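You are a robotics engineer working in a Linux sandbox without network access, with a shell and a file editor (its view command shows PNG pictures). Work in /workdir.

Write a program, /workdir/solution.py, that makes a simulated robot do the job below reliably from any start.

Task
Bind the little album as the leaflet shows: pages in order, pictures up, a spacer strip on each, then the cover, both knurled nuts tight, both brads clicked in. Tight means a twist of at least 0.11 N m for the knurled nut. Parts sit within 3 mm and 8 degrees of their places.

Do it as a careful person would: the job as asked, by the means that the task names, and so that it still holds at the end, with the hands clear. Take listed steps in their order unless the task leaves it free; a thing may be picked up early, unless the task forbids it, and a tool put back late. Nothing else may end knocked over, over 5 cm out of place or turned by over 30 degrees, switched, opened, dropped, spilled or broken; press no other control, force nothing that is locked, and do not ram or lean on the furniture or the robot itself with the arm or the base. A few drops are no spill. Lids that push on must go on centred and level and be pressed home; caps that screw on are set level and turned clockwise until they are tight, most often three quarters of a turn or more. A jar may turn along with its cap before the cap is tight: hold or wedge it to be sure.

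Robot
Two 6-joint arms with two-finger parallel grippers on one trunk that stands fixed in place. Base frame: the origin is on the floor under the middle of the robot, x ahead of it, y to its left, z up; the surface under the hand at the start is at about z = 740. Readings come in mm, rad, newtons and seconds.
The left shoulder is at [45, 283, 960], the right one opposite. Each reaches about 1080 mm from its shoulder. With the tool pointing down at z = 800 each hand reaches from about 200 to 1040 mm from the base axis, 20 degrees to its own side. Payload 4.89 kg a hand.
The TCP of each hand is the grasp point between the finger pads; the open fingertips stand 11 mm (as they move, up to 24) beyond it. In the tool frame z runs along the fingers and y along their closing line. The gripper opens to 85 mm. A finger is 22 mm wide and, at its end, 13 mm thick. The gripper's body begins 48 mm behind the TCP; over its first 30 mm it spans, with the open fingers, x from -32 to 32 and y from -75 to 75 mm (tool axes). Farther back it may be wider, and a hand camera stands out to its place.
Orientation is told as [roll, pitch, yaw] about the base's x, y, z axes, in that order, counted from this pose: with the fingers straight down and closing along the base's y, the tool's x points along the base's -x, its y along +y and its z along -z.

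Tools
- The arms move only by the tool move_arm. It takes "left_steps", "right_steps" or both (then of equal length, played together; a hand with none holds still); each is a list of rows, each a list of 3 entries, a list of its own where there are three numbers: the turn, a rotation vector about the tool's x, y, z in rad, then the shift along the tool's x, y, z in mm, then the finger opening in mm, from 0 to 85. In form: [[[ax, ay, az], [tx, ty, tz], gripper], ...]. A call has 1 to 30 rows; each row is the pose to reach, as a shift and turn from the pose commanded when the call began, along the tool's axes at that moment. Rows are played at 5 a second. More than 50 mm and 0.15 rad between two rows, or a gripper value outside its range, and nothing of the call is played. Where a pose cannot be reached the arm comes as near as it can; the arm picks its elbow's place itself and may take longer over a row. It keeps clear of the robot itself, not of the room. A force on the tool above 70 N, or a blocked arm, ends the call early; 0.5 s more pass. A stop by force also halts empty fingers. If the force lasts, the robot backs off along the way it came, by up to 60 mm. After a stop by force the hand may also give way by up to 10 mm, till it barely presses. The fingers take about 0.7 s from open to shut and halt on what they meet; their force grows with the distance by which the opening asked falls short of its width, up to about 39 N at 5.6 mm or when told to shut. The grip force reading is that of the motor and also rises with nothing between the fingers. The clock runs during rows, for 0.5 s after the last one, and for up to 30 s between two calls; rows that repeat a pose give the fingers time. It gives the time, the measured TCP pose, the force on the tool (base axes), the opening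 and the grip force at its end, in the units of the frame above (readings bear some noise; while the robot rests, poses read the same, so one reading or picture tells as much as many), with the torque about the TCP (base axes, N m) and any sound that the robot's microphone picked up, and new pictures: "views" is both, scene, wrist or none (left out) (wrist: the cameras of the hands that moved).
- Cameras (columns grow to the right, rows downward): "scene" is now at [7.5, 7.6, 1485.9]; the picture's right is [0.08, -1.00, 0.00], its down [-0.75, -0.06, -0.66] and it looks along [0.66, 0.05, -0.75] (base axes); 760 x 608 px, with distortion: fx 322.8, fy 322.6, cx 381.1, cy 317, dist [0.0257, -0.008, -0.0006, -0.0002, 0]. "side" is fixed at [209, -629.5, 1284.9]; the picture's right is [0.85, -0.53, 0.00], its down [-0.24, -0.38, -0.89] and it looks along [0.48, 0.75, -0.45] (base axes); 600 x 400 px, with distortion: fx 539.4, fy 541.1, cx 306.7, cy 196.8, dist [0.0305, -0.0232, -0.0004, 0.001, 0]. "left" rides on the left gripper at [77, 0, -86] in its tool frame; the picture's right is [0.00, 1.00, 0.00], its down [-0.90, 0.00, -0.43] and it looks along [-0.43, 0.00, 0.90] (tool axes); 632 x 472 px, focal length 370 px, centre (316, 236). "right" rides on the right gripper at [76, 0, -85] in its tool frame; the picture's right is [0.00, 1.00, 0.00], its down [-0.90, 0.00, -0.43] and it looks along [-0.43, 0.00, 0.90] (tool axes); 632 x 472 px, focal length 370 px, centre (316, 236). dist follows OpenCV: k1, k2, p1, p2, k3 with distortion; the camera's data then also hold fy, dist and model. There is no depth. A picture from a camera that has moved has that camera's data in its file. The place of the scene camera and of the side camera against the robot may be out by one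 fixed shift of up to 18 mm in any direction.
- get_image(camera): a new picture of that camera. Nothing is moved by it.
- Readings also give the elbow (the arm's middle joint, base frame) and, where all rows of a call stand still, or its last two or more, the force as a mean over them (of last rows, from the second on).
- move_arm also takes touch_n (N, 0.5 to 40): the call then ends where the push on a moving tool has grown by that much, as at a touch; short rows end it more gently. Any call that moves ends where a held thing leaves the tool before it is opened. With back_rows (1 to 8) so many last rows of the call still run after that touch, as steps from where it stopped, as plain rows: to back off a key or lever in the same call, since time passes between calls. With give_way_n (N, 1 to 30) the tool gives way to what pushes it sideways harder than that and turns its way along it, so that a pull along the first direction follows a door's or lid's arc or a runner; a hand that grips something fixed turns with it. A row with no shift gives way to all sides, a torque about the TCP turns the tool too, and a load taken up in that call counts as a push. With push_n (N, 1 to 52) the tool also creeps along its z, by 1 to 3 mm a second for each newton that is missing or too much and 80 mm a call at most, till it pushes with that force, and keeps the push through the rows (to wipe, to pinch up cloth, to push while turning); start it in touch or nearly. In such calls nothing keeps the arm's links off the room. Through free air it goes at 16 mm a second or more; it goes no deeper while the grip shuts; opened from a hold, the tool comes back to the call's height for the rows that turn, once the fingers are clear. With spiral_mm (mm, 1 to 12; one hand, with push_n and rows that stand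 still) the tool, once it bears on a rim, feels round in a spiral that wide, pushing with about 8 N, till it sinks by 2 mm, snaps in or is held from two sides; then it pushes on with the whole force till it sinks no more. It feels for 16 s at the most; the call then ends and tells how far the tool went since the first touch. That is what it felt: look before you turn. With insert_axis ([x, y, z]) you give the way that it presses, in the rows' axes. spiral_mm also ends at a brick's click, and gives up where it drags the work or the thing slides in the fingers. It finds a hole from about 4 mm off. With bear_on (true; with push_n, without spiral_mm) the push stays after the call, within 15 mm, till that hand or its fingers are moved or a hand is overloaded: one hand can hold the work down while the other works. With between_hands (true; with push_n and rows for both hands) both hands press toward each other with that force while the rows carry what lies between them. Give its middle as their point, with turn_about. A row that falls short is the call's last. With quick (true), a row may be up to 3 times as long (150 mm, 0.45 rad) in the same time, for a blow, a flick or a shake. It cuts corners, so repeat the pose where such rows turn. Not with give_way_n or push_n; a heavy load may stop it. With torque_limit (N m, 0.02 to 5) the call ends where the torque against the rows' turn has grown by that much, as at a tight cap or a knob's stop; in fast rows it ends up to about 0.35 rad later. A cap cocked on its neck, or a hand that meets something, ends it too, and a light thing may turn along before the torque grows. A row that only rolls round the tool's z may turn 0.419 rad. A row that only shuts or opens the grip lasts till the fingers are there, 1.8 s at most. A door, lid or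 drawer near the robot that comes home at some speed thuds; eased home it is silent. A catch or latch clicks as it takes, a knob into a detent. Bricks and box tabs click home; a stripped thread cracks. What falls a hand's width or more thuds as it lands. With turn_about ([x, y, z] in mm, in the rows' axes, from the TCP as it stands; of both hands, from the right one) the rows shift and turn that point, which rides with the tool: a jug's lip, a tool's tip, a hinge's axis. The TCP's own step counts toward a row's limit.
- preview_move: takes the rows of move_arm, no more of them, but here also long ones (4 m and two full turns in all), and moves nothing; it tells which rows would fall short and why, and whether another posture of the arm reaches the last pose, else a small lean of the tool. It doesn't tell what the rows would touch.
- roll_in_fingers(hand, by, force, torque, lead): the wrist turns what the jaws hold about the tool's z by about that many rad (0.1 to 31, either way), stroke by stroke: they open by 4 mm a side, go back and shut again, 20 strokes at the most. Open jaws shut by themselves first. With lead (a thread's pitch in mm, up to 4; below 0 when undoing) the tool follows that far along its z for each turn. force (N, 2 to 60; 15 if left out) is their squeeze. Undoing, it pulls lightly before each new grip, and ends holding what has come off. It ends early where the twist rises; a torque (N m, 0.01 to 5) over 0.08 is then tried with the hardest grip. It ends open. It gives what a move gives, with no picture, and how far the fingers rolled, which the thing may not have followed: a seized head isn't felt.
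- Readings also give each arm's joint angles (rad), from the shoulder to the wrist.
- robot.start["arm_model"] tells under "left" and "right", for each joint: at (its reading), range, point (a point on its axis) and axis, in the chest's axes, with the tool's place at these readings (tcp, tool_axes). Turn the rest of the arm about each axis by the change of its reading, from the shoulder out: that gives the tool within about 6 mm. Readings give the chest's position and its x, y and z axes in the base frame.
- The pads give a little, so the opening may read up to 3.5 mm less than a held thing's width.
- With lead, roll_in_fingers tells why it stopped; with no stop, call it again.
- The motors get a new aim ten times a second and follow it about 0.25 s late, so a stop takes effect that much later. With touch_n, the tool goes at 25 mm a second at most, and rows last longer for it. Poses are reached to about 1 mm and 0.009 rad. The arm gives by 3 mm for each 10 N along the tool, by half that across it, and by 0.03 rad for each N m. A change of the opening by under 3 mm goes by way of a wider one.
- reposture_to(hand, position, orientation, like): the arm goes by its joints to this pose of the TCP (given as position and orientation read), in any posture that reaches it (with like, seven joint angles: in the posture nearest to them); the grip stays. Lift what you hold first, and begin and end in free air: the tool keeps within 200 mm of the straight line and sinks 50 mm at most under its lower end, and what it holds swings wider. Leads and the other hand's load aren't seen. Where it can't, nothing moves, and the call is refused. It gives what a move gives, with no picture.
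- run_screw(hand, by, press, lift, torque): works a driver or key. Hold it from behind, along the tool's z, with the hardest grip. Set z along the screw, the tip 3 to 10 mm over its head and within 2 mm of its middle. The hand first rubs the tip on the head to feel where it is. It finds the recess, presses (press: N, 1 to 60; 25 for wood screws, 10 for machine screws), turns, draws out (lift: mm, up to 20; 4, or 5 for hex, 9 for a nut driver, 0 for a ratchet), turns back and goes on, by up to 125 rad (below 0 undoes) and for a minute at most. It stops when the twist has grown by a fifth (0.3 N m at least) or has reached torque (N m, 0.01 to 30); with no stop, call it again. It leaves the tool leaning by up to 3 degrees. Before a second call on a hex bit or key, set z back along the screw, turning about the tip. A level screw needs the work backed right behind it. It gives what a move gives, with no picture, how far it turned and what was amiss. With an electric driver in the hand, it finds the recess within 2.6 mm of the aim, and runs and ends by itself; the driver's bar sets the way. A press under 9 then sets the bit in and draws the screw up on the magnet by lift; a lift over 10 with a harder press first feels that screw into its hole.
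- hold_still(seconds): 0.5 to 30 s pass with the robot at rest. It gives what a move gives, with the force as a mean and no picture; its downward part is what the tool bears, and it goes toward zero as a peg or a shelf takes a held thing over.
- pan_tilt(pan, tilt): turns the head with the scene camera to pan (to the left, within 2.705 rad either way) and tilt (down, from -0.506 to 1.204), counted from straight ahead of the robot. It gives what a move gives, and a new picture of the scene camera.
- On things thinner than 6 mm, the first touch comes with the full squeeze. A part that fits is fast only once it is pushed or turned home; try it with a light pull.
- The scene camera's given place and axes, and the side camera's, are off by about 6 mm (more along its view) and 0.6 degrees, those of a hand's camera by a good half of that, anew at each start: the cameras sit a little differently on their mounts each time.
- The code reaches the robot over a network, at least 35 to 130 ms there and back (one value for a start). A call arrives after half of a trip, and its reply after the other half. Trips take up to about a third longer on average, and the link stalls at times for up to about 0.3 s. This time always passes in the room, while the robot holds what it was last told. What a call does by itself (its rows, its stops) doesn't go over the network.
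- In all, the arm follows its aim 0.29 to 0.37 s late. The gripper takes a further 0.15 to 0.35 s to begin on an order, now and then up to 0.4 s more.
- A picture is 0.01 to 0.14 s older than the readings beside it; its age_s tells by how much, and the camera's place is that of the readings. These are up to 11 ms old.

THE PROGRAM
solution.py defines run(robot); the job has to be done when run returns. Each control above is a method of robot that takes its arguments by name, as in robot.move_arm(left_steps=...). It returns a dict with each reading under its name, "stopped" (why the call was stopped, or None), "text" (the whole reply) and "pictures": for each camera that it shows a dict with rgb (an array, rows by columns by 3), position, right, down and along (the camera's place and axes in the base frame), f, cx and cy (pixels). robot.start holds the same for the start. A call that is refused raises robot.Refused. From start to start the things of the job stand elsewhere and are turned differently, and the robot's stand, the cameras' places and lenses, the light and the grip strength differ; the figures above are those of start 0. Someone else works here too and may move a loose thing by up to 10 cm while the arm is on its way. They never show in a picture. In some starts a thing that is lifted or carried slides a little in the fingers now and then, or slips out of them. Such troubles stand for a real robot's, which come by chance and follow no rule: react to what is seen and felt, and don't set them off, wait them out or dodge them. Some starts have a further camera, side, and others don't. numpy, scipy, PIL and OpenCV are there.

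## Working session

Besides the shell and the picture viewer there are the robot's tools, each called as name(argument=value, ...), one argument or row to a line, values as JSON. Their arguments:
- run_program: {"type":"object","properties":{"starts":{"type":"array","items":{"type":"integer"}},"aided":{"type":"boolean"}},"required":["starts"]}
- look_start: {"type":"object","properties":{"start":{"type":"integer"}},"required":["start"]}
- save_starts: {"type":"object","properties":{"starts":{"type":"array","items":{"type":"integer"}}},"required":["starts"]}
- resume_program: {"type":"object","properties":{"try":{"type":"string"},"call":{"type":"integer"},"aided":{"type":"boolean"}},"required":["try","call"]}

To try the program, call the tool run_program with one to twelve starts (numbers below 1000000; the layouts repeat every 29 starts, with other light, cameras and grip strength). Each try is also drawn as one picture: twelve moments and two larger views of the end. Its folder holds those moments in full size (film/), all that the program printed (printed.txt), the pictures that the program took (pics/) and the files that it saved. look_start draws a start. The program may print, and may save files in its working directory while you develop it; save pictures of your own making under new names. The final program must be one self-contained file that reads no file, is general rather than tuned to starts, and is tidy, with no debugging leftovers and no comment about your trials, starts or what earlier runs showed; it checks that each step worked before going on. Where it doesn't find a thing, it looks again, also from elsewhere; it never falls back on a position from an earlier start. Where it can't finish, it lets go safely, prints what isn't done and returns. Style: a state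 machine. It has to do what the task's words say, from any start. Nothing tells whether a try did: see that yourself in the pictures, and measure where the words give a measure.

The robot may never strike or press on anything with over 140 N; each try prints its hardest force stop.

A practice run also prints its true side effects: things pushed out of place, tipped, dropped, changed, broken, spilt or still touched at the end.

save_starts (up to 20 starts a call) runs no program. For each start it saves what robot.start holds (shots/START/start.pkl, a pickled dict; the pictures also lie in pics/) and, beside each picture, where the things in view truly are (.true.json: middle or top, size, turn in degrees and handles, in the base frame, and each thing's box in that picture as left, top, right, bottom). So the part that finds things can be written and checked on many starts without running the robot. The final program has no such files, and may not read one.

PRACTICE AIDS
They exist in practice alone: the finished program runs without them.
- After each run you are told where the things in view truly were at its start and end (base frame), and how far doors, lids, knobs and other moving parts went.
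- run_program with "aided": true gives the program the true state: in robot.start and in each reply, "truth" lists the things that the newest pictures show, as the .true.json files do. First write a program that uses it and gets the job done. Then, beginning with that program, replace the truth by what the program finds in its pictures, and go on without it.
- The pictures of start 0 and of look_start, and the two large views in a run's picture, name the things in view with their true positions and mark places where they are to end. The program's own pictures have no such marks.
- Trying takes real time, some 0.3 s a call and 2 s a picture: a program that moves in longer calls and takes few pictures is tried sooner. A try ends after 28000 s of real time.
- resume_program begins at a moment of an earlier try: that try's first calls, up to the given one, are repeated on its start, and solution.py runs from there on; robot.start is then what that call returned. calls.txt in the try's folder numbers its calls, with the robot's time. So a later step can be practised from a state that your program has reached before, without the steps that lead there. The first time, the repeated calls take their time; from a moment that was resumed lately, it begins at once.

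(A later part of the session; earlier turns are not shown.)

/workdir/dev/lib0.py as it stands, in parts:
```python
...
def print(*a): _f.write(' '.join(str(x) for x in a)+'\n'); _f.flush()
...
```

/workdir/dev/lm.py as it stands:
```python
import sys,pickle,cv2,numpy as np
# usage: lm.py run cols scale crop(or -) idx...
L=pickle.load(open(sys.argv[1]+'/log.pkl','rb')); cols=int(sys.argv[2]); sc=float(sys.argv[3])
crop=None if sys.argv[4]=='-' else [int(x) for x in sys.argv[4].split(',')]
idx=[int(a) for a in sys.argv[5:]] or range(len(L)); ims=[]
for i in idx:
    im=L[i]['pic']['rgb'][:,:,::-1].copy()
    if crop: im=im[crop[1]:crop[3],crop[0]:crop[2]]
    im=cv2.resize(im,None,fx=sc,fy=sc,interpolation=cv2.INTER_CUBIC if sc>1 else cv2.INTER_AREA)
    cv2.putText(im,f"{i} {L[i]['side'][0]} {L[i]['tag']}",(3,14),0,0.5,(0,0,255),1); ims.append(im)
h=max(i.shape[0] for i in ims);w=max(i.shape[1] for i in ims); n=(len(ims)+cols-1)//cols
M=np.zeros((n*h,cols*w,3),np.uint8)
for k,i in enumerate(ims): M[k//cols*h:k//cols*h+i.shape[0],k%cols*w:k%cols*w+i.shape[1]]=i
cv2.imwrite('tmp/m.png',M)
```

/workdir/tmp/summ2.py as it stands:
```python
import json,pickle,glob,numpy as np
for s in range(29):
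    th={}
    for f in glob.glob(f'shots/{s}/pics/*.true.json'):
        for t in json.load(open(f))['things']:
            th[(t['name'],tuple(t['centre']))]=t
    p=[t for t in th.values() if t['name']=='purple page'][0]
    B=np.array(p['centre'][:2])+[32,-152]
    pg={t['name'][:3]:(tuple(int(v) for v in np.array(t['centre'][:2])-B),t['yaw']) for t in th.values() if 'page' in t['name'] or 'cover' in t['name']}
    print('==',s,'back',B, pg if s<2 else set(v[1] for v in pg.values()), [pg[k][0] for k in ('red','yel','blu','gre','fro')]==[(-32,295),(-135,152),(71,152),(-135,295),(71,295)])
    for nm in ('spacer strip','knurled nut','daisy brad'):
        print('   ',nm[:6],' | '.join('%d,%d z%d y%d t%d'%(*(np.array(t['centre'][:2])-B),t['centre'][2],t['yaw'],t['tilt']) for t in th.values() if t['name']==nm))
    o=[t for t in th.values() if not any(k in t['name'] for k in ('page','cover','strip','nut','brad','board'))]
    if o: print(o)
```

```bash
cd /workdir; python tmp/summ2.py; cat runs/011_start23/log.txt | cut -c1-330 | sed -n '/NUT/,$p' | head -120
```

```text
== 0 back [733. 105.] {'red': ((-32, 295), -90.0), 'yel': ((-135, 152), -90.0), 'blu': ((71, 152), -90.0), 'gre': ((-135, 295), -90.0), 'pur': ((-32, 152), -90.0), 'fro': ((71, 295), -90.0)} True
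    spacer 57,-34 z751 y-87 t0 | -23,-207 z756 y180 t44 | -166,-52 z751 y1 t0 | -108,12 z751 y147 t0 | 61,-370 z748 y169 t20
    knurle 49,-152 z755 y-82 t0 | 41,-248 z755 y-40 t0
    daisy  93,-323 z757 y-175 t0 | 90,-249 z757 y31 t0
== 1 back [833. -95.] {'red': ((-32, 295), -90.0), 'yel': ((-135, 152), -90.0), 'blu': ((71, 152), -90.0), 'gre': ((-135, 295), -90.0), 'pur': ((-32, 152), -90.0), 'fro': ((71, 295), -90.0)} True
    spacer -139,-1 z751 y-32 t0 | -179,-211 z751 y107 t0 | -134,-62 z751 y154 t0 | 91,5 z751 y-75 t0 | 76,-205 z759 y31 t14
    knurle -133,-317 z755 y-145 t0 | 80,-345 z755 y-21 t0
    daisy  146,-131 z752 y-87 t134 | -188,-314 z757 y-8 t0
== 2 back [833.   5.] {-90.0} True
    spacer -154,-20 z751 y6 t0 | 85,-378 z749 y125 t8 | -59,-209 z758 y14 t18 | -42,-402 z742 y19 t0 | -201,-96 z751 y65 t0
    knurle -204,-379 z746 y-166 t0 | 101,-135 z755 y-50 t0
    daisy  90,-241 z757 y-46 t0 | 49,-229 z757 y-35 t0
== 3 back [733.  55.] {-90.0} True
    spacer -126,-389 z747 y148 t8 | -58,-176 z751 y-116 t0 | 102,-105 z751 y-99 t0 | -164,30 z751 y-123 t0 | 96,-269 z751 y-135 t0
    knurle -159,-275 z755 y160 t0 | 91,-334 z755 y-68 t0
    daisy  -212,-235 z748 y-146 t37 | -77,-29 z757 y50 t0
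== 4 back [633. -95.] {-90.0} True
    spacer -102,-370 z749 y-40 t10 | -219,-17 z742 y93 t0 | 52,-390 z748 y-80 t6 | -19,-303 z751 y-76 t0 | 90,-102 z760 y-107 t4
    knurle -56,-76 z755 y60 t0 | -153,-26 z755 y-17 t0
    daisy  124,-262 z757 y-149 t0 | -180,-333 z757 y136 t0
== 5 back [733.   5.] {-90.0} True
    spacer -123,-25 z751 y41 t0 | -9,-275 z751 y-83 t0 | -61,-352 z751 y86 t0 | -150,-379 z749 y99 t7 | -42,-179 z757 y146 t52
    knurle 59,-405 z746 y166 t0 | 101,-39 z755 y-20 t0
    daisy  47,-90 z757 y23 t0 | 58,-51 z757 y21 t0
== 6 back [683.  55.] {-90.0} True
    spacer 2,-242 z751 y-1 t0 | -35,-150 z751 y160 t0 | -176,-287 z751 y54 t0 | 70,-322 z751 y-85 t0 | 48,-219 z751 y167 t0
    knurle -140,0 z755 y-165 t0 | -68,-69 z755 y116 t0
    daisy  -113,50 z757 y-70 t0 | -223,-149 z748 y-95 t0
== 7 back [633.   5.] {-90.0} True
    spacer -9,-270 z751 y-166 t0 | -148,0 z751 y6 t0 | 103,-3 z751 y94 t0 | -193,-184 z751 y130 t0 | 62,-134 z751 y-79 t0
    knurle 56,19 z755 y-60 t0 | -196,-124 z755 y19 t0
    daisy  -143,64 z757 y-22 t0 | -101,-396 z748 y-140 t0
== 8 back [833. 105.] {-90.0} True
    spacer -108,-388 z748 y-94 t6 | 95,-125 z756 y-94 t42 | 18,-390 z747 y-138 t7 | 119,-314 z751 y-56 t0 | 66,-260 z751 y75 t0
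    knurle 61,-108 z755 y-34 t0 | -128,-355 z755 y78 t0
    daisy  -111,35 z757 y28 t0 | 9,-155 z757 y-77 t0
== 9 back [733.   5.] {-90.0} True
    spacer -107,-10 z751 y-151 t0 | 136,-294 z742 y-88 t0 | 73,-375 z742 y-176 t0 | -51,-254 z751 y-89 t0 | 51,-179 z751 y-89 t0
    knurle -75,-136 z755 y-149 t0 | 73,-237 z755 y-129 t0
    daisy  -125,-235 z757 y-143 t0 | -153,-154 z757 y29 t0
== 10 back [733.   5.] {-90.0} True
    spacer -180,-335 z751 y-109 t0 | 111,-268 z751 y31 t0 | -6,-381 z749 y87 t7 | 96,-357 z751 y-42 t0 | 23,-307 z751 y-90 t0
    knurle -186,6 z755 y-26 t0 | -83,-378 z746 y23 t0
    daisy  123,-76 z757 y-10 t0 | -200,-177 z757 y79 t0
== 11 back [683.   5.] {-90.0} True
    spacer 118,-314 z751 y-68 t0 | -118,16 z751 y143 t0 | -51,-392 z747 y36 t7 | 87,14 z751 y123 t0 | -10,-268 z751 y58 t0
    knurle 101,-129 z755 y9 t0 | 50,-368 z748 y-97 t28
    daisy  -86,-85 z757 y180 t0 | -165,-64 z757 y92 t0
[{'name': 'folded teal baby t-shirt', 'centre': [658.0, -656.0, 770.0], 'size': [163.0, 178.0, 20.0], 'yaw': -89.0, 'tilt': 0, 'foot_top_z': [758.0, 782.0]}]
== 12 back [683. -45.] {-90.0} True
    spacer -176,-124 z751 y71 t0 | -97,32 z751 y154 t0 | 48,-220 z751 y-90 t0 | 53,-106 z760 y174 t0 | -155,-164 z760 y81 t0
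    knurle 78,-80 z755 y-80 t0 | -203,-262 z755 y99 t0
    daisy  -155,-320 z757 y-148 t0 | -113,-294 z757 y103 t0
== 13 back [733. 105.] {-90.0} True
    spacer -177,-114 z751 y-72 t0 | -124,-338 z751 y-109 t0 | -11,-181 z751 y178 t0 | 93,-314 z751 y-97 t0 | -6,-399 z747 y-51 t6
    knurle -68,-58 z755 y135 t0 | -151,-421 z746 y-178 t0
    daisy  117,-2 z757 y-144 t0 | -120,-43 z757 y-124 t0
== 14 back [683. -95.] {-90.0} True
    spacer -190,141 z751 y96 t0 | -196,-50 z751 y76 t0 | -77,-172 z756 y-43 t6 | -140,62 z751 y1 t0 | 62,-56 z751 y-101 t0
    knurle 107,67 z755 y-49 t0 | -120,-347 z755 y156 t0
    daisy  -25,-282 z757 y-5 t0 | -149,-31 z757 y-175 t0
== 15 back [633. -95.] {-90.0} True
    spacer -2,-381 z748 y123 t7 | -103,-383 z748 y44 t8 | -137,-198 z757 y-102 t52 | -194,-157 z751 y-77 t0 | -89,-15 z751 y89 t0
    knurle 70,48 z755 y-41 t0 | 142,-290 z746 y103 t0
    daisy  69,-238 z757 y177 t0 | 17,-109 z766 y-121 t0
== 16 back [683.  55.] {-90.0} True
    spacer -132,14 z751 y25 t0 | -92,-378 z747 y-21 t12 | 75,-338 z751 y49 t0 | -201,-220 z751 y102 t0 | -7,-260 z751 y53 t0
    knurle -68,-57 z755 y-26 t0 | 135,-239 z748 y-5 t23
    daisy  -134,-234 z757 y-89 t0 | -176,-345 z757 y-73 t0
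== 17 back [683. -95.] {-90.0} True
    spacer -109,-188 z756 y100 t42 | -89,-54 z756 y71 t5 | 65,-12 z751 y-101 t0 | -50,-344 z751 y84 t0 | -6,-414 z742 y45 t0
    knurle -172,-143 z755 y-152 t0 | 106,-318 z755 y115 t0
    daisy  -195,-90 z757 y87 t0 | -153,-12 z757 y77 t0
== 18 back [783. -95.] {-90.0} True
    spacer -120,31 z751 y57 t0 | -158,-296 z751 y160 t0 | 140,-279 z747 y-107 t14 | 83,-111 z760 y65 t10 | 79,-211 z756 y-168 t41
    knurle 80,-47 z755 y129 t0 | 56,-322 z755 y-105 t0
    daisy  -187,-137 z757 y65 t0 | -168,-190 z757 y19 t0
== 19 back [783. -45.] {-90.0} True
    spacer -186,-258 z751 y46 t0 | -97,-116 z758 y-169 t22 | -126,-386 z742 y0 t0 | 117,-308 z751 y-28 t0 | -31,-165 z751 y132 t0
    knurle 89,-8 z755 y167 t0 | 29,-401 z746 y-94 t0
    daisy  88,-208 z757 y8 t40 | -73,-44 z757 y-170 t0
== 20 back [733.   5.] {-90.0} True
    spacer -139,-218 z758 y-81 t8 | 83,-201 z760 y-72 t0 | 71,-355 z751 y-68 t0 | -200,-243 z751 y109 t0 | -201,-82 z751 y65 t0
    knurle -116,-341 z755 y-68 t0 | -163,-333 z755 y45 t0
    daisy  100,-71 z757 y-156 t0 | -57,-111 z757 y-154 t0
== 21 back [633. -45.] {-90.0} True
    spacer -3,-413 z742 y54 t0 | -144,13 z751 y-122 t0 | -185,-276 z751 y53 t0 | -97,-41 z751 y146 t0 | 89,-317 z751 y-119 t0
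    knurle 60,-204 z755 y-16 t0 | -7,-220 z755 y75 t0
    daisy  -21,-98 z757 y3 t39 | -44,-182 z757 y11 t0
== 22 back [833.  55.] {-90.0} True
    spacer -6,-399 z747 y72 t5 | 61,-372 z749 y-76 t8 | -97,60 z751 y0 t0 | -164,-248 z751 y144 t0 | -139,-337 z751 y179 t0
    knurle -68,-429 z746 y66 t0 | 47,-182 z755 y10 t0
    daisy  -213,3 z747 y166 t31 | 92,-284 z757 y-174 t0
== 23 back [683.   5.] {-90.0} True
    spacer -176,38 z751 y-9 t0 | -116,-388 z742 y-19 t0 | -140,-75 z751 y1 t0 | -176,-242 z751 y-67 t0 | 64,-286 z751 y72 t0
    knurle 109,-130 z755 y156 t0 | -31,-266 z755 y-24 t0
    daisy  -19,-410 z748 y0 t0 | 116,-325 z757 y-85 t0
== 24 back [833. -95.] {-90.0} True
    spacer -26,-375 z749 y-65 t8 | 84,3 z751 y-65 t0 | -129,-146 z756 y-112 t5 | 62,-198 z757 y143 t52 | 99,-297 z751 y-169 t0
    knurle -132,-351 z755 y-174 t0 | 108,-176 z755 y77 t0
    daisy  -153,-54 z757 y-132 t0 | 71,-378 z748 y-130 t0
== 25 back [733. 105.] {-90.0} True
    spacer -176,30 z751 y-117 t0 | -157,-184 z758 y139 t11 | -86,-42 z751 y-102 t0 | 122,-305 z751 y-59 t0 | 37,-414 z742 y29 t0
    knurle -24,-266 z755 y29 t0 | -136,-292 z755 y159 t0
    daisy  -185,-84 z757 y-26 t0 | 98,-61 z757 y43 t0
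== 26 back [833. 105.] {-90.0} True
    spacer -13,-352 z751 y129 t0 | -152,7 z751 y67 t0 | -99,-52 z751 y-162 t0 | -119,-172 z751 y-99 t0 | 107,-48 z751 y63 t0
    knurle 180,-262 z746 y-9 t0 | -165,-284 z755 y-107 t0
    daisy  116,-144 z757 y-122 t0 | -26,-250 z757 y-99 t0
== 27 back [833.  55.] {-90.0} True
    spacer -136,-117 z757 y-83 t52 | -181,2 z751 y-85 t0 | 71,-363 z750 y62 t9 | 57,-124 z757 y146 t6 | -101,-400 z747 y-54 t6
    knurle 106,-31 z755 y-122 t0 | -3,-231 z755 y119 t0
    daisy  131,-281 z748 y55 t36 | -63,-50 z757 y-89 t0
== 28 back [733.  55.] {-90.0} True
    spacer -7,-203 z751 y119 t0 | -39,-402 z747 y-118 t5 | 94,-312 z751 y84 t0 | -173,-233 z751 y-34 t0 | -148,18 z751 y75 t0
    knurle 6,-146 z755 y88 t0 | -159,-267 z755 y-47 t0
    daisy  -71,-1 z757 y-130 t0 | 37,-88 z757 y112 t0
NUT
r [ 792. -125.  859.] [0. 0. 0.] 36  err [ 0.1 -0.1  0.7] [ 0  2 -2] z 860.7 w 36.3 gf 0.1 F [-0.9  0.7 -1.1] T [-0.02  0.02  0.04] t 140.6  
r [ 792. -125.  776.] [0. 0. 0.] 36  err [-0.6 -0.2 -0.7] [ 0  2 -2] z 774.7 w 36.3 gf 0.1 F [ 0.8 -1.3 -0.1] T [-0.01 -0.02  0.  ] t 142.2  
   exact 0 [0.6 0.2 1.3] [-0. -2.  2.]
   exact 1 [-0.2  0.3  0.4] [0. 0. 2.]
r [ 792.5 -124.8  776.3] [ 0.  0. -0.] 14  err [-0.4 -0.5 -0.7] [ 0  0 -2] z 775.6 w 21.4 gf 26.7 F [1.1 0.4 0.6] T [-0.01  0.03 -0.01] t 146.0  
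r [ 792.5 -124.8  860. ] [ 0.  0. -0.] 14  err [0.4 0.7 0. ] [ 0  2 -2] z 860.0 w 21.4 gf 27.4 F [0.3 0.1 0.2] T [-0.02  0.02  0.02] t 148.3  
r [703.1 -31.  860. ] [-0.  0. -0.] 14  err [ 0.4  0.2 -0.3] [ 0  0 -2] z 859.7 w 21.4 gf 26.6 F [ 0.  -0.2 -1.1] T [ 0.01 -0.01  0.  ] t 149.8  
r [703.1 -31.  836.6] [0. 0. 0.] 14  err [0.7 0.7 0.3] [ 0  0 -2] z 836.9 w 21.4 gf 26.8 F [-0.6  0.5 -1.4] T [0.01 0.01 0.01] t 151.0  
   exact 0 [-1.  -1.3 -0.3] [0. 0. 2.]
   exact 1 [-0.1  0.   0.5] [0. 0. 2.]
r [703.1 -31.  820.6] [ 0.  0. -0.] 14 {'touch_n': 3} err [-0.5 -0.5 -0. ] [ 4  2 -2] z 827.0 w 21.4 gf 26.5 F [-0.4 -0.2  0.8] T [0.15 0.   0.01] t 155.7 stopped in row 10 (right hand): the force on the tool changed by as mu 
bottom 800.4
  RAW move_arm {'push_n': 5, 'spiral_mm': 2} [704.1 -31.3 826.9] [-0.023, 0.004, -0.002] w 21.4 F [ 0.3 -0.7  2.4] T [ 0.17 -0.02 -0.02] 174.4 ['the right tool went since the first touch: [1.4, 0.7, -0.1]']
bottom 800.3
  RAW move_arm {'push_n': 4} [703.8 -31.  826.6] [-0.019, -0.019, -1.0] w 21.2 F [ 0.6 -0.8  3.9] T [-0.04  0.09  0.03] 177.1 []
bottom 800.0
  RAW move_arm {'push_n': 4} [704.  -30.9 826.3] [0.002, -0.028, -2.002] w 21.2 F [-0.1  0.3  2.8] T [-0.06  0.1   0.04] 178.9 []
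bottom 799.6999999999999
  RAW move_arm {'touch_n': 3} [704.3 -31.4 826.3] [0.002, -0.026, -2.0] w 21.2 F [ 0.6 -0.1  0. ] T [ 0.    0.06 -0.01] 181.9 []
bottom 799.6999999999999
r [704.3 -31.4 826.3] [ 0.002 -0.026 -2.   ] 32  err [0. 0. 0.] [0 0 0] z 826.3 w 31.8 gf 0.0 F [0.5 0.4 0.5] T [ 0.03 -0.01  0.03] t 183.9  
r [704.3 -31.4 826.3] [0. 0. 0.] 32  err [-0.7  0.5  0.7] [ 0 -4  3] z 827.4 w 31.8 gf 0.1 F [ 0.6 -0.2  0.1] T [-0.03  0.    0.  ] t 187.7  
  RAW roll_in_fingers {'hand': 'right', 'by': 6.28, 'force': 15, 'torque': 0.2, 'lead': 1.5} [703.9 -30.6 827.2] [-0.005, -0.011, 0.002] w 34.7 F [-0.3 -0.6  0. ] T [ 0.   -0.01  0.01] 218.7 ['fingers rolled: 6.283', 'strokes: 4']
  RAW roll_in_fingers {'hand': 'right', 'by': 6.28, 'force': 15, 'torque': 0.2, 'lead': 1.5} [703.7 -29.7 827.5] [-0.019, -0.011, 0.005] w 34.7 F [ 0.6  0.  -0.3] T [ 0.   -0.01  0.  ] 248.7 ['fingers rolled: 6.283', 'strokes: 4']
  RAW roll_in_fingers {'hand': 'right', 'by': 6.28, 'force': 15, 'torque': 0.2, 'lead': 1.5} [702.7 -30.5 829. ] [-0.028, -0.012, 0.009] w 34.7 F [0.4 1.1 0.3] T [ 0.04  0.01 -0.01] 279.1 ['fingers rolled: 6.283', 'strokes: 4']
  RAW roll_in_fingers {'hand': 'right', 'by': 6.28, 'force': 15, 'torque': 0.2, 'lead': 1.5} [701.2 -28.6 833.1] [-0.045, 0.018, 0.881] w 0.1 F [0.1 0.2 0.2] T [ 0.    0.   -0.01] 312.6 ['fingers rolled: 5.411', 'strokes: 3', 'stopped: the grip shut on nothing']
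r [701.2 -28.6 860. ] [-0.045  0.018  0.881] 0.1  err [-0.3  0.2  0.4] [ 2 -1  0] z 860.4 w 0.1 gf 31.2 F [-0.2 -0.1 -0.6] T [-0.01  0.01  0.02] t 314.5  
r [701.2 -28.6 860. ] [0. 0. 0.] 0.1  err [-0.7 -0.2 -0.1] [ 3 -2 -2] z 859.9 w 0.1 gf 31.8 F [-0.1 -0.3 -0.9] T [ 0.   -0.01  0.  ] t 316.6  
NUT
r [ 652. -261.  859.] [0. 0. 0.] 36  err [-0.7  0.7  0.6] [ 4 -2  0] z 859.6 w 35.9 gf 0.0 F [0.2 0.3 0.3] T [-0.01 -0.02 -0.04] t 319.7  
r [ 652. -261.  776.] [0. 0. 0.] 36  err [ 0.7 -0.6  0. ] [ 3 -2  0] z 776.0 w 35.9 gf 0.0 F [-1.  -0.7 -0.2] T [-0.01  0.    0.  ] t 321.2  
   exact 0 [-1.   0.6  0. ] [-3.  2. -0.]
   exact 1 [ 0.1  0.5 -0.1] [-3.  2. -0.]
r [ 651.5 -260.8  776. ] [0. 0. 0.] 14  err [ 0.4 -0.7  0. ] [ 3 -2  0] z 776.0 w 21.4 gf 26.7 F [-0.4  0.7  1.1] T [0.   0.03 0.04] t 324.8  
r [ 651.5 -260.8  860. ] [0. 0. 0.] 14  err [-0.1 -0.7  0.2] [ 3 -2  0] z 860.2 w 21.4 gf 26.6 F [-0.3  0.3  0. ] T [-0.04 -0.03 -0.01] t 327.2  
r [702.9  41.  860. ] [0. 0. 0.] 14  err [ 0.3  0.1 -0.6] [ 3 -2  0] z 859.4 w 21.4 gf 27.1 F [-0.1  0.4  0.2] T [ 0.01 -0.02  0.02] t 329.5  
r [702.9  41.  837. ] [0. 0. 0.] 14  err [ 0.  -0.5 -0.7] [ 3 -2  0] z 836.3 w 21.4 gf 27.0 F [ 0.5 -0.7 -0.9] T [-0.01 -0.01 -0.01] t 330.6  
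   exact 0 [0.  0.5 0.7] [-3.  2. -0.]
r [702.9  41.  821. ] [0. 0. 0.] 14 {'touch_n': 3} err [ 0.6 -0.7  0. ] [ 4 -2  0] z 827.3 w 21.4 gf 27.0 F [-0.3 -0.5 -0.2] T [0.06 0.03 0.01] t 334.2 stopped in row 10 (right hand): the force on the tool changed by as mu 
bottom 800.3
  RAW move_arm {'push_n': 5, 'spiral_mm': 2} [704.1  42.8 827.2] [-0.021, 0.004, 0.023] w 21.1 F [-3.4 -4.2  7.6] T [-0.03  0.2  -0.03] 352.5 ['the right tool went since the first touch: [0.7, 2.4, -0.1]']
bottom 800.2
  RAW roll_in_fingers {'hand': 'right', 'by': 6.28, 'force': 15, 'torque': 0.2, 'lead': 1.5} [703.9  42.1 826.4] [-0.021, 0.0, 0.01] w 32.2 F [ 0.5 -0.2  0.8] T [0.   0.03 0.  ] 382.2 ['fingers rolled: 6.283', 'strokes: 4']
  RAW roll_in_fingers {'hand': 'right', 'by': 6.28, 'force': 15, 'torque': 0.2, 'lead': 1.5} [702.7  42.3 827.6] [-0.028, -0.007, 0.012] w 32.2 F [ 0.3 -0.7  0.2] T [0.01 0.01 0.  ] 412.5 ['fingers rolled: 6.283', 'strokes: 4']
  RAW roll_in_fingers {'hand': 'right', 'by': 6.28, 'force': 15, 'torque': 0.2, 'lead': 1.5} [702.4  41.8 828.1] [-0.026, 0.0, 0.011] w 32.2 F [-0.5  1.2  0. ] T [0.01 0.01 0.01] 443.8 ['fingers rolled: 6.283', 'strokes: 4']
  RAW roll_in_fingers {'hand': 'right', 'by': 6.28, 'force': 15, 'torque': 0.2, 'lead': 1.5} [702.6  42.6 829.1] [-0.047, -0.009, 0.015] w 32.2 F [ 0.3 -0.5 -0.2] T [-0.01 -0.01  0.01] 473.5 ['fingers rolled: 6.283', 'strokes: 4']
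  RAW roll_in_fingers {'hand': 'right', 'by': 6.28, 'force': 15, 'torque': 0.2, 'lead': 1.5} [701.8  43.8 831.5] [-0.021, -0.047, -1.291] w 32.8 F [0.5 0.3 0.9] T [ 0.01 -0.02  0.04] 530.7 ['fingers rolled: 6.283', 'strokes: 6']
  RAW roll_in_fingers {'hand': 'right', 'by': 6.28, 'force': 15, 'torque': 0.2, 'lead': 1.5} [701.8  44.  832.7] [-0.021, -0.047, -1.291] w 0.0 F [0.2 0.  0.8] T [-0.01  0.02  0.02] 534.6 ['fingers rolled: 0.0', 'strokes: 0', 'stopped: the jaws are shut, and hold nothing']
r [701.8  44.  860. ] [-0.021 -0.047 -1.291] 0.0  err [-0.3 -0.7 -0.7] [-3 -3 -1] z 858.8 w 0.0 gf 31.4 F [ 0.7 -0.4  0. ] T [0.02 0.04 0.  ] t 536.4  
r [701.8  43.  859.5] [0. 0. 0.] 0.0  err [-0.2  0.7  0.4] [-2 -4 -4] z 859.9 w 0.0 gf 31.4 F [ 0.2  0.1 -0.3] T [-0.02  0.01  0.02] t 539.2  
BRAD
r [ 664. -405.  850.] [0. 0. 0.] 32  err [-0.7  0.7  0.7] [-2 -4 -4] z 852.1 w 32.1 gf 0.1 F [0.  0.6 0.3] T [-0.01  0.01  0.  ] t 544.2  
r [ 664.  -405.   771.2] [0. 0. 0.] 32  err [ 0.7 -0.3  0.7] [ 0 -4  3] z 772.7 w 32.1 gf 0.0 F [ 0.2  0.1 -0.7] T [-0.01 -0.01  0.03] t 546.6  
   exact 0 [-1.5  0.3 -1.5] [-0.  4. -3.]
   exact 1 [-0.6  0.1  0.4] [-0.  4. -3.]
r [ 663.4 -404.7  771.1] [0. 0. 0.] 10  err [ 0.5 -0.4  0.6] [ 0 -4  3] z 771.7 w 18.1 gf 27.1 F [-0.1 -1.   0.2] T [ 0.    0.   -0.01] t 552.0  
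r [ 663.4 -404.7  860. ] [0. 0. 0.] 10  err [-0.7 -0.6 -0.1] [ 0 -4  3] z 859.9 w 18.1 gf 26.4 F [-0.2  0.4  0.5] T [-0.01  0.01  0.01] t 554.3  
r [668.9 -35.9 860. ] [ 0.     0.    -0.524] 10  err [ 0.7 -0.  -0.7] [-4  4 -4] z 858.0 w 9.9 gf 0.1 F [ 0.6 -1.9 -0.6] T [ 0.15 -0.02 -0.01] t 556.2 stopped in row 7 (right hand): the held thing left the tool; the comma 
r [668.9 -35.9 830.7] [ 0.     0.    -0.524] 10  err [-0.7 -0.7 -0.4] [-2  3  0] z 830.3 w 9.9 gf 0.1 F [-0.1 -0.2 -0.4] T [ 0.   -0.01  0.02] t 559.1  
   exact 0 [0.8 2.7 0.4] [ 2. -3.  0.]
   exact 1 [-0.5 -0.3 -0.8] [ 1. -3.  0.]
r [668.9 -35.9 818.7] [ 0.     0.    -0.524] 10 {'touch_n': 3} err [ 0.5 -0.4  0.4] [1 2 1] z 819.1 w 10.6 gf 0.0 F [0.3 0.6 1.3] T [ 0.03 -0.05  0.02] t 563.8  
bottom 787.4
  RAW move_arm {'push_n': 10, 'spiral_mm': 3} [671.9 -36.2 819.3] [-0.002, 0.0, -0.544] w 10.6 F [-0.8  3.   6.9] T [ 0.18 -0.03  0.06] 582.0 ['the right tool went since the first touch: [2.5, 0.1, 0.0]']
bottom 787.5999999999999
  RAW move_arm {'push_n': 25} [672.  -36.7 819.1] [0.003, 0.0, -0.529] w 10.6 F [-5.1 -0.2 23.6] T [ 0.08  0.14 -0.04] 584.1 []
bottom 787.4
  RAW move_arm {'touch_n': 4} [672.4 -37.8 819. ] [0.002, 0.0, -0.527] w 10.6 F [-0.2  2.1  3.8] T [0.07 0.02 0.01] 589.6 []
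bottom 787.3
r [672.4 -37.8 819. ] [ 0.002  0.    -0.527] 26  err [ 0.  -0.1  0. ] [-2  1  0] z 819.0 w 26.3 gf 0.1 F [-0.6  0.2 -0.9] T [0.01 0.   0.  ] t 591.4  
r [672.4 -37.8 860. ] [ 0.002  0.    -0.527] 26  err [ 0.1  0.7 -0.7] [-2  1  0] z 858.7 w 26.3 gf 0.0 F [0.1 0.  0.6] T [ 0.02 -0.01  0.  ] t 592.6  
BRAD
r [ 799. -320.  859.] [0.    0.    0.611] 32  err [-0.7 -0.7  0.7] [-4  4  4] z 861.2 w 32.6 gf 0.1 F [-0.1  0.1 -0.3] T [ 0.02 -0.04 -0.04] t 596.0  
r [ 799.  -320.   780.2] [0.    0.    0.611] 32  err [ 0.4  0.7 -0.6] [-4  0  3] z 779.6 w 32.6 gf 0.0 F [-0.4 -0.1 -0.1] T [ 0.01  0.02 -0.01] t 597.6  
   exact 0 [-0.4 -1.6  0.6] [ 6.  0. -3.]
   exact 1 [-0.1  0.8  0.5] [ 6.  0. -3.]
r [ 798.6 -320.   780.4] [-0.001  0.001  0.611] 10  err [ 0.5 -0.7 -0.7] [-4  0  3] z 779.6 w 17.9 gf 26.9 F [ 0.6 -0.4 -0.5] T [-0.03  0.    0.  ] t 602.4  
r [ 798.6 -320.   860. ] [-0.001  0.001  0.611] 10  err [ 0.5 -0.5  0.7] [-4  2  3] z 861.8 w 17.9 gf 27.7 F [ 0.4 -0.2 -1.1] T [ 0.   -0.01 -0.03] t 604.5  
r [668.7  45.8 860. ] [0.    0.    0.524] 10  err [ 0.3 -0.7 -0.7] [-1  4  4] z 857.5 w 17.9 gf 26.7 F [-0.4 -0.4 -0.7] T [ 0.04  0.01 -0.01] t 607.2  
r [668.7  45.8 829.6] [0.    0.    0.524] 10  err [ 0.7  0.7 -0.3] [-3 -3 -4] z 829.3 w 17.9 gf 26.8 F [-0.6 -0.2 -0.8] T [-0.02  0.   -0.02] t 609.3  
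   exact 0 [-1.3 -1.2  0.3] [3. 3. 4.]
   exact 1 [ 0.6  0.  -1.1] [1. 2. 4.]
r [668.7  45.8 817.6] [0.    0.    0.524] 10 {'touch_n': 3} err [-0.3  0.  -0. ] [-1 -2 -4] z 824.3 w 17.9 gf 26.7 F [-0.9 -0.5 -0.4] T [ 0.01 -0.03  0.03] t 614.5 stopped in row 7 (right hand): the force on the tool changed by as muc 
bottom 793.6999999999999
  RAW move_arm {'push_n': 10, 'spiral_mm': 3} [669.6  45.8 819.8] [-0.005, 0.0, 0.518] w 17.9 F [ 0.3 -0.2  3. ] T [ 0.01 -0.03  0.  ] 617.4 ['the right tool went since the first touch: [0.1, 0.1, -0.9]', 'heard: snap', 'stopped in row 2 (right hand): it sank and bears again, or is held from two sides; the commanded pose is now 
bottom 789.1999999999999
  RAW move_arm {'push_n': 25} [670.5  46.5 817.8] [-0.007, -0.004, 0.517] w 18.6 F [-1.3 -1.2 18.5] T [-0.08  0.02 -0.1 ] 619.5 []
bottom 787.1999999999999
  RAW move_arm {'touch_n': 4} [669.9  46.2 819.1] [-0.005, 0.0, 0.518] w 18.6 F [0.  0.3 3.8] T [ 0.   -0.01 -0.04] 625.0 []
bottom 788.5
r [669.9  46.2 819.1] [-0.005  0.     0.518] 26  err [-0.1 -0.1 -0.4] [-1  2  0] z 818.7 w 26.0 gf 0.0 F [-0.7  0.  -0.1] T [-0.01 -0.04 -0.02] t 626.8  
r [669.9  46.2 860. ] [-0.005  0.     0.518] 26  err [ 0.2  0.3 -0.7] [0 0 0] z 858.2 w 26.5 gf 0.1 F [-0.2  0.4 -0.2] T [-0.03  0.    0.01] t 627.9  
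```

View /workdir/start0/pics/000_scene.png

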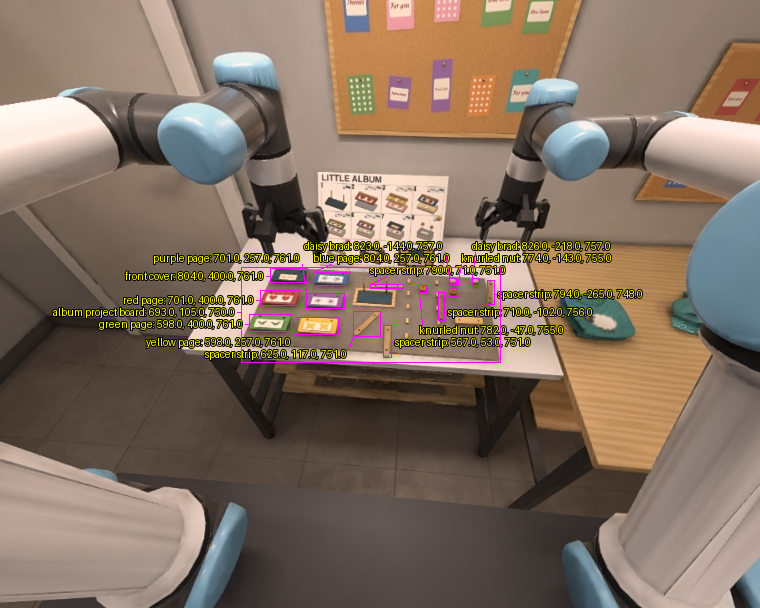

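```bash
cd /workdir; python -c "
import pickle
L=pickle.load(open('runs/011_start23/log.pkl','rb'))
for i,e in enumerate(L): print(i,e['side'],e['tag'],e['p'],e['width'])
"; python dev/lm.py runs/011_start23 4 0.75 - 0 1 2 3 4 5 6 7 8 9 10 11
```

```text
0 left stack [681.1   5.8 858.8] 64.1
1 right pre [ 792.1 -125.3  775.6] 36.3
2 right held0 [ 792.1 -125.3  775.6] 21.4
3 right held [703.2 -31.  836.1] 21.4
4 right on [702.4 -31.6 827.2] 21.4
5 right spiral [704.  -31.1 826.8] 21.4
6 right turned [704.  -30.9 826.2] 21.2
7 right open [703.7 -31.  827.4] 31.8
8 right rolled [703.9 -30.6 827.1] 34.7
9 right rolled [703.7 -29.7 827.5] 34.7
10 right rolled [702.7 -30.5 829. ] 34.7
11 right rolled [701.2 -28.6 833.1] 0.1
12 right after [700.4 -28.8 859.9] 0.1
13 right pre [ 651.9 -261.5  776. ] 35.9
14 right held0 [ 651.9 -261.5  776. ] 21.4
15 right held [702.8  40.5 836.2] 21.4
16 right on [703.5  40.6 827.4] 21.4
17 right spiral [704.2  42.8 827.2] 21.1
18 right rolled [703.9  42.1 826.4] 32.2
19 right rolled [702.7  42.3 827.5] 32.2
20 right rolled [702.4  41.8 828.1] 32.2
21 right rolled [702.6  42.6 829.1] 32.2
22 right rolled [701.8  43.8 831.4] 32.8
23 right rolled [701.9  44.  832.7] 0.0
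24 right after [701.6  44.3 859.8] 0.0
25 right pre [ 663.8 -405.1  771.7] 32.1
26 right held0 [ 663.9 -405.1  771.7] 18.1
27 right held [ 666.7 -234.1  859.7] 9.9
28 right held [669.4 -35.7 831.6] 9.9
29 right on [669.5 -36.3 819.1] 10.6
30 right spiral [671.9 -36.4 819.3] 10.6
31 right push [672.3 -36.9 818.9] 10.6
32 right after [672.6 -35.9 858.5] 26.3
33 right pre [ 799.1 -320.7  779.7] 32.6
34 right held0 [ 799.1 -320.7  779.6] 17.9
35 right held [669.   45.  857.4] 17.9
36 right held [668.   45.6 829.1] 17.9
37 right on [669.4  45.7 824. ] 17.9
38 right spiral [669.6  45.8 819.8] 17.9
39 right push [670.6  46.5 817.8] 18.6
40 right after [670.2  46.5 858.1] 26.5
```

View /workdir/tmp/m.png

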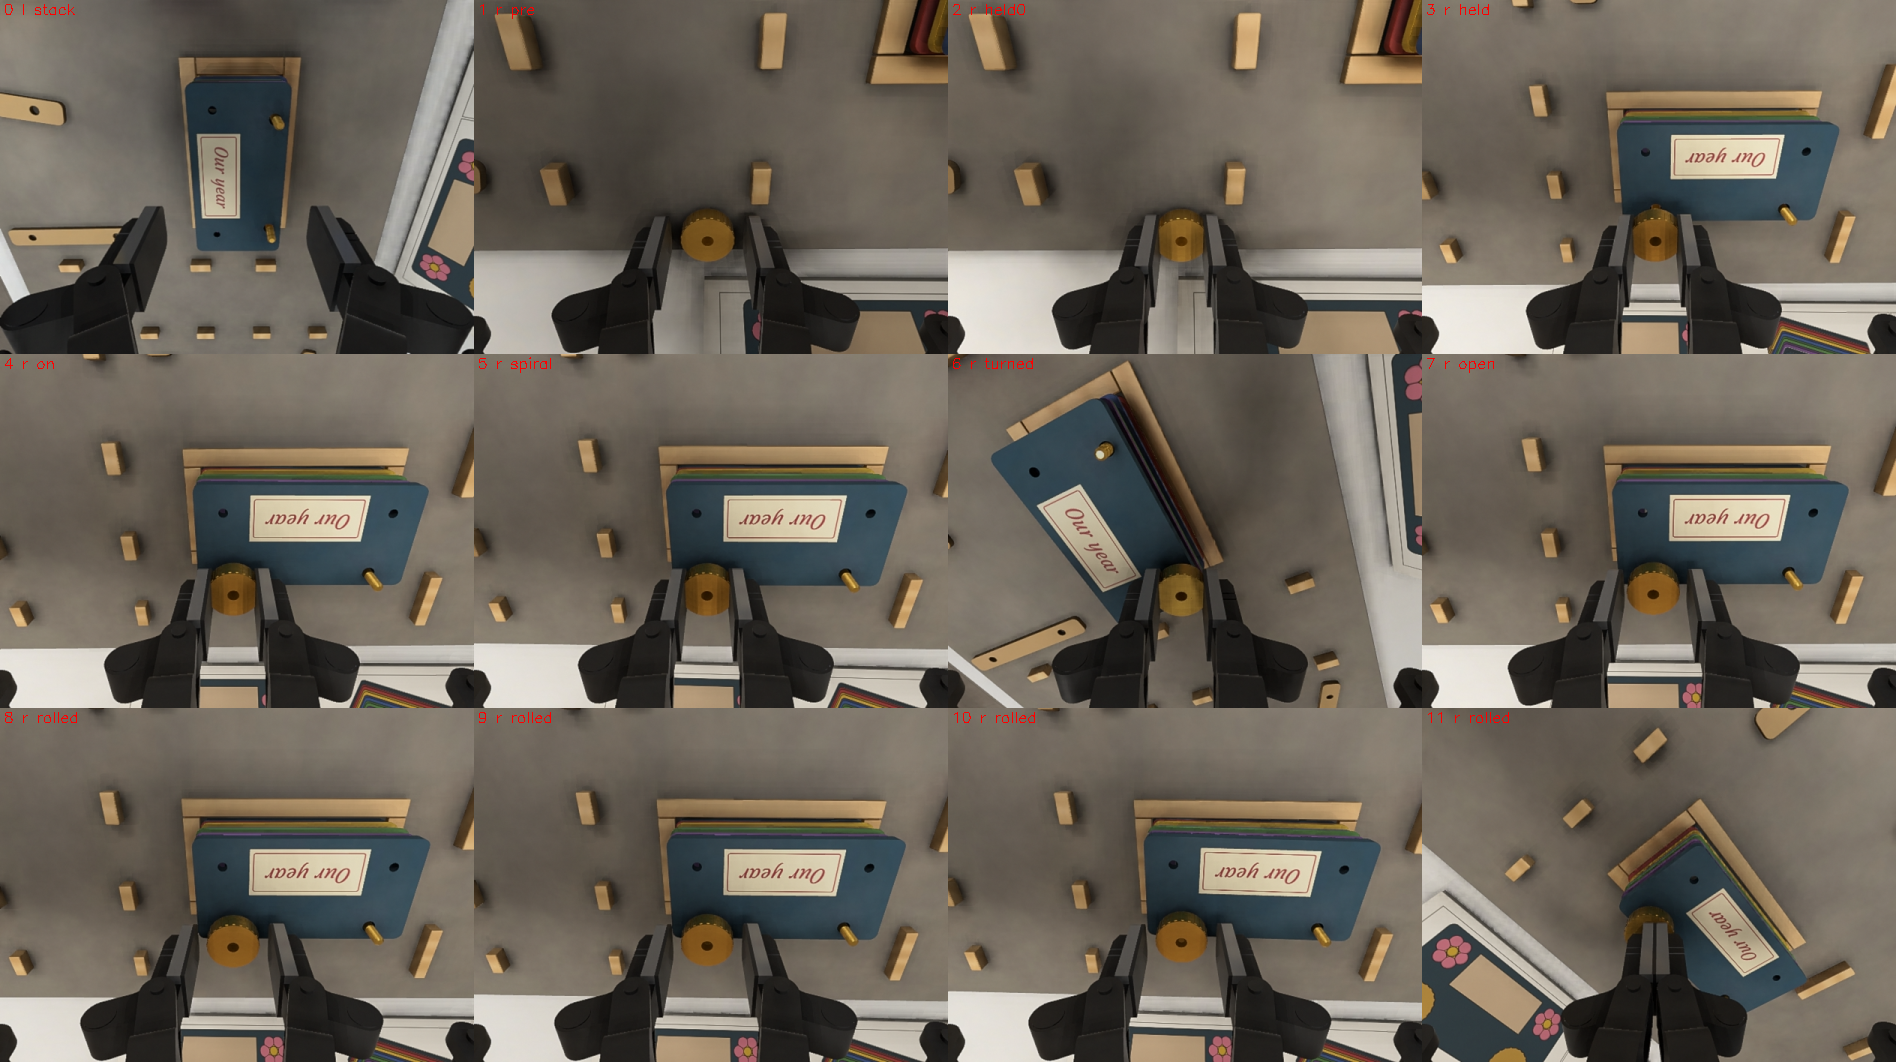

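```bash
cd /workdir; python dev/lm.py runs/011_start23 4 0.75 - 24 25 26 27 33 34 35 36 37 38 39 40; ls runs/011_start23; head -90 runs/011_start23/calls.txt | cut -c1-150; tail -30 runs/011_start23/printed.txt | cut -c1-300
```

```text
calls.txt
film
film.png
log.pkl
log.txt
pics
printed.txt
solution.py
1 2.4 s move_arm
2 5.5 s move_arm
3 7.1 s move_arm
4 8.2 s move_arm
5 9.4 s move_arm
6 10.7 s move_arm
7 12.0 s move_arm
8 14.4 s move_arm
9 15.5 s move_arm
10 16.6 s move_arm
11 17.8 s move_arm
12 19.3 s move_arm
13 27.1 s move_arm
14 28.7 s move_arm
15 30.0 s move_arm
16 32.0 s move_arm
17 33.5 s move_arm
18 34.6 s move_arm
19 35.8 s move_arm
20 37.8 s move_arm
21 39.1 s move_arm
22 41.1 s move_arm
23 42.2 s move_arm
24 43.4 s move_arm
25 48.0 s move_arm
26 49.4 s move_arm
27 50.5 s move_arm
28 52.3 s move_arm
29 53.8 s move_arm
30 55.4 s move_arm
31 56.8 s move_arm
32 58.5 s move_arm
33 59.6 s move_arm
34 60.8 s move_arm
35 61.9 s move_arm
36 64.1 s move_arm
37 72.2 s move_arm
38 73.5 s move_arm
39 74.8 s move_arm
40 77.3 s move_arm
41 78.8 s move_arm
42 80.0 s move_arm
43 81.1 s move_arm
44 83.3 s move_arm
45 84.6 s move_arm
46 87.3 s move_arm
47 88.5 s move_arm
48 89.6 s move_arm
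49 93.3 s move_arm
50 94.7 s move_arm
51 95.8 s move_arm
52 97.4 s move_arm
53 98.9 s move_arm
54 100.1 s move_arm
55 101.4 s move_arm
56 102.8 s move_arm
57 104.3 s move_arm
58 105.4 s move_arm
59 106.6 s move_arm
60 107.7 s move_arm
61 111.0 s move_arm
62 112.3 s move_arm
63 113.5 s move_arm
64 115.8 s move_arm
65 117.4 s move_arm
66 118.5 s move_arm
67 119.7 s move_arm
68 121.7 s move_arm
69 123.0 s move_arm
70 125.3 s move_arm
71 126.5 s move_arm
72 127.6 s move_arm
73 130.2 s move_arm
74 131.5 s move_arm
75 132.6 s move_arm
76 133.6 s move_arm
77 137.2 s move_arm
78 140.6 s move_arm
79 142.2 s move_arm
80 143.3 s move_arm
81 144.2 s move_arm
82 146.0 s move_arm
83 146.9 s move_arm
84 148.3 s move_arm
85 149.8 s move_arm
86 151.0 s move_arm
87 152.2 s move_arm
88 153.1 s move_arm
89 155.7 s move_arm
90 156.9 s move_arm
```

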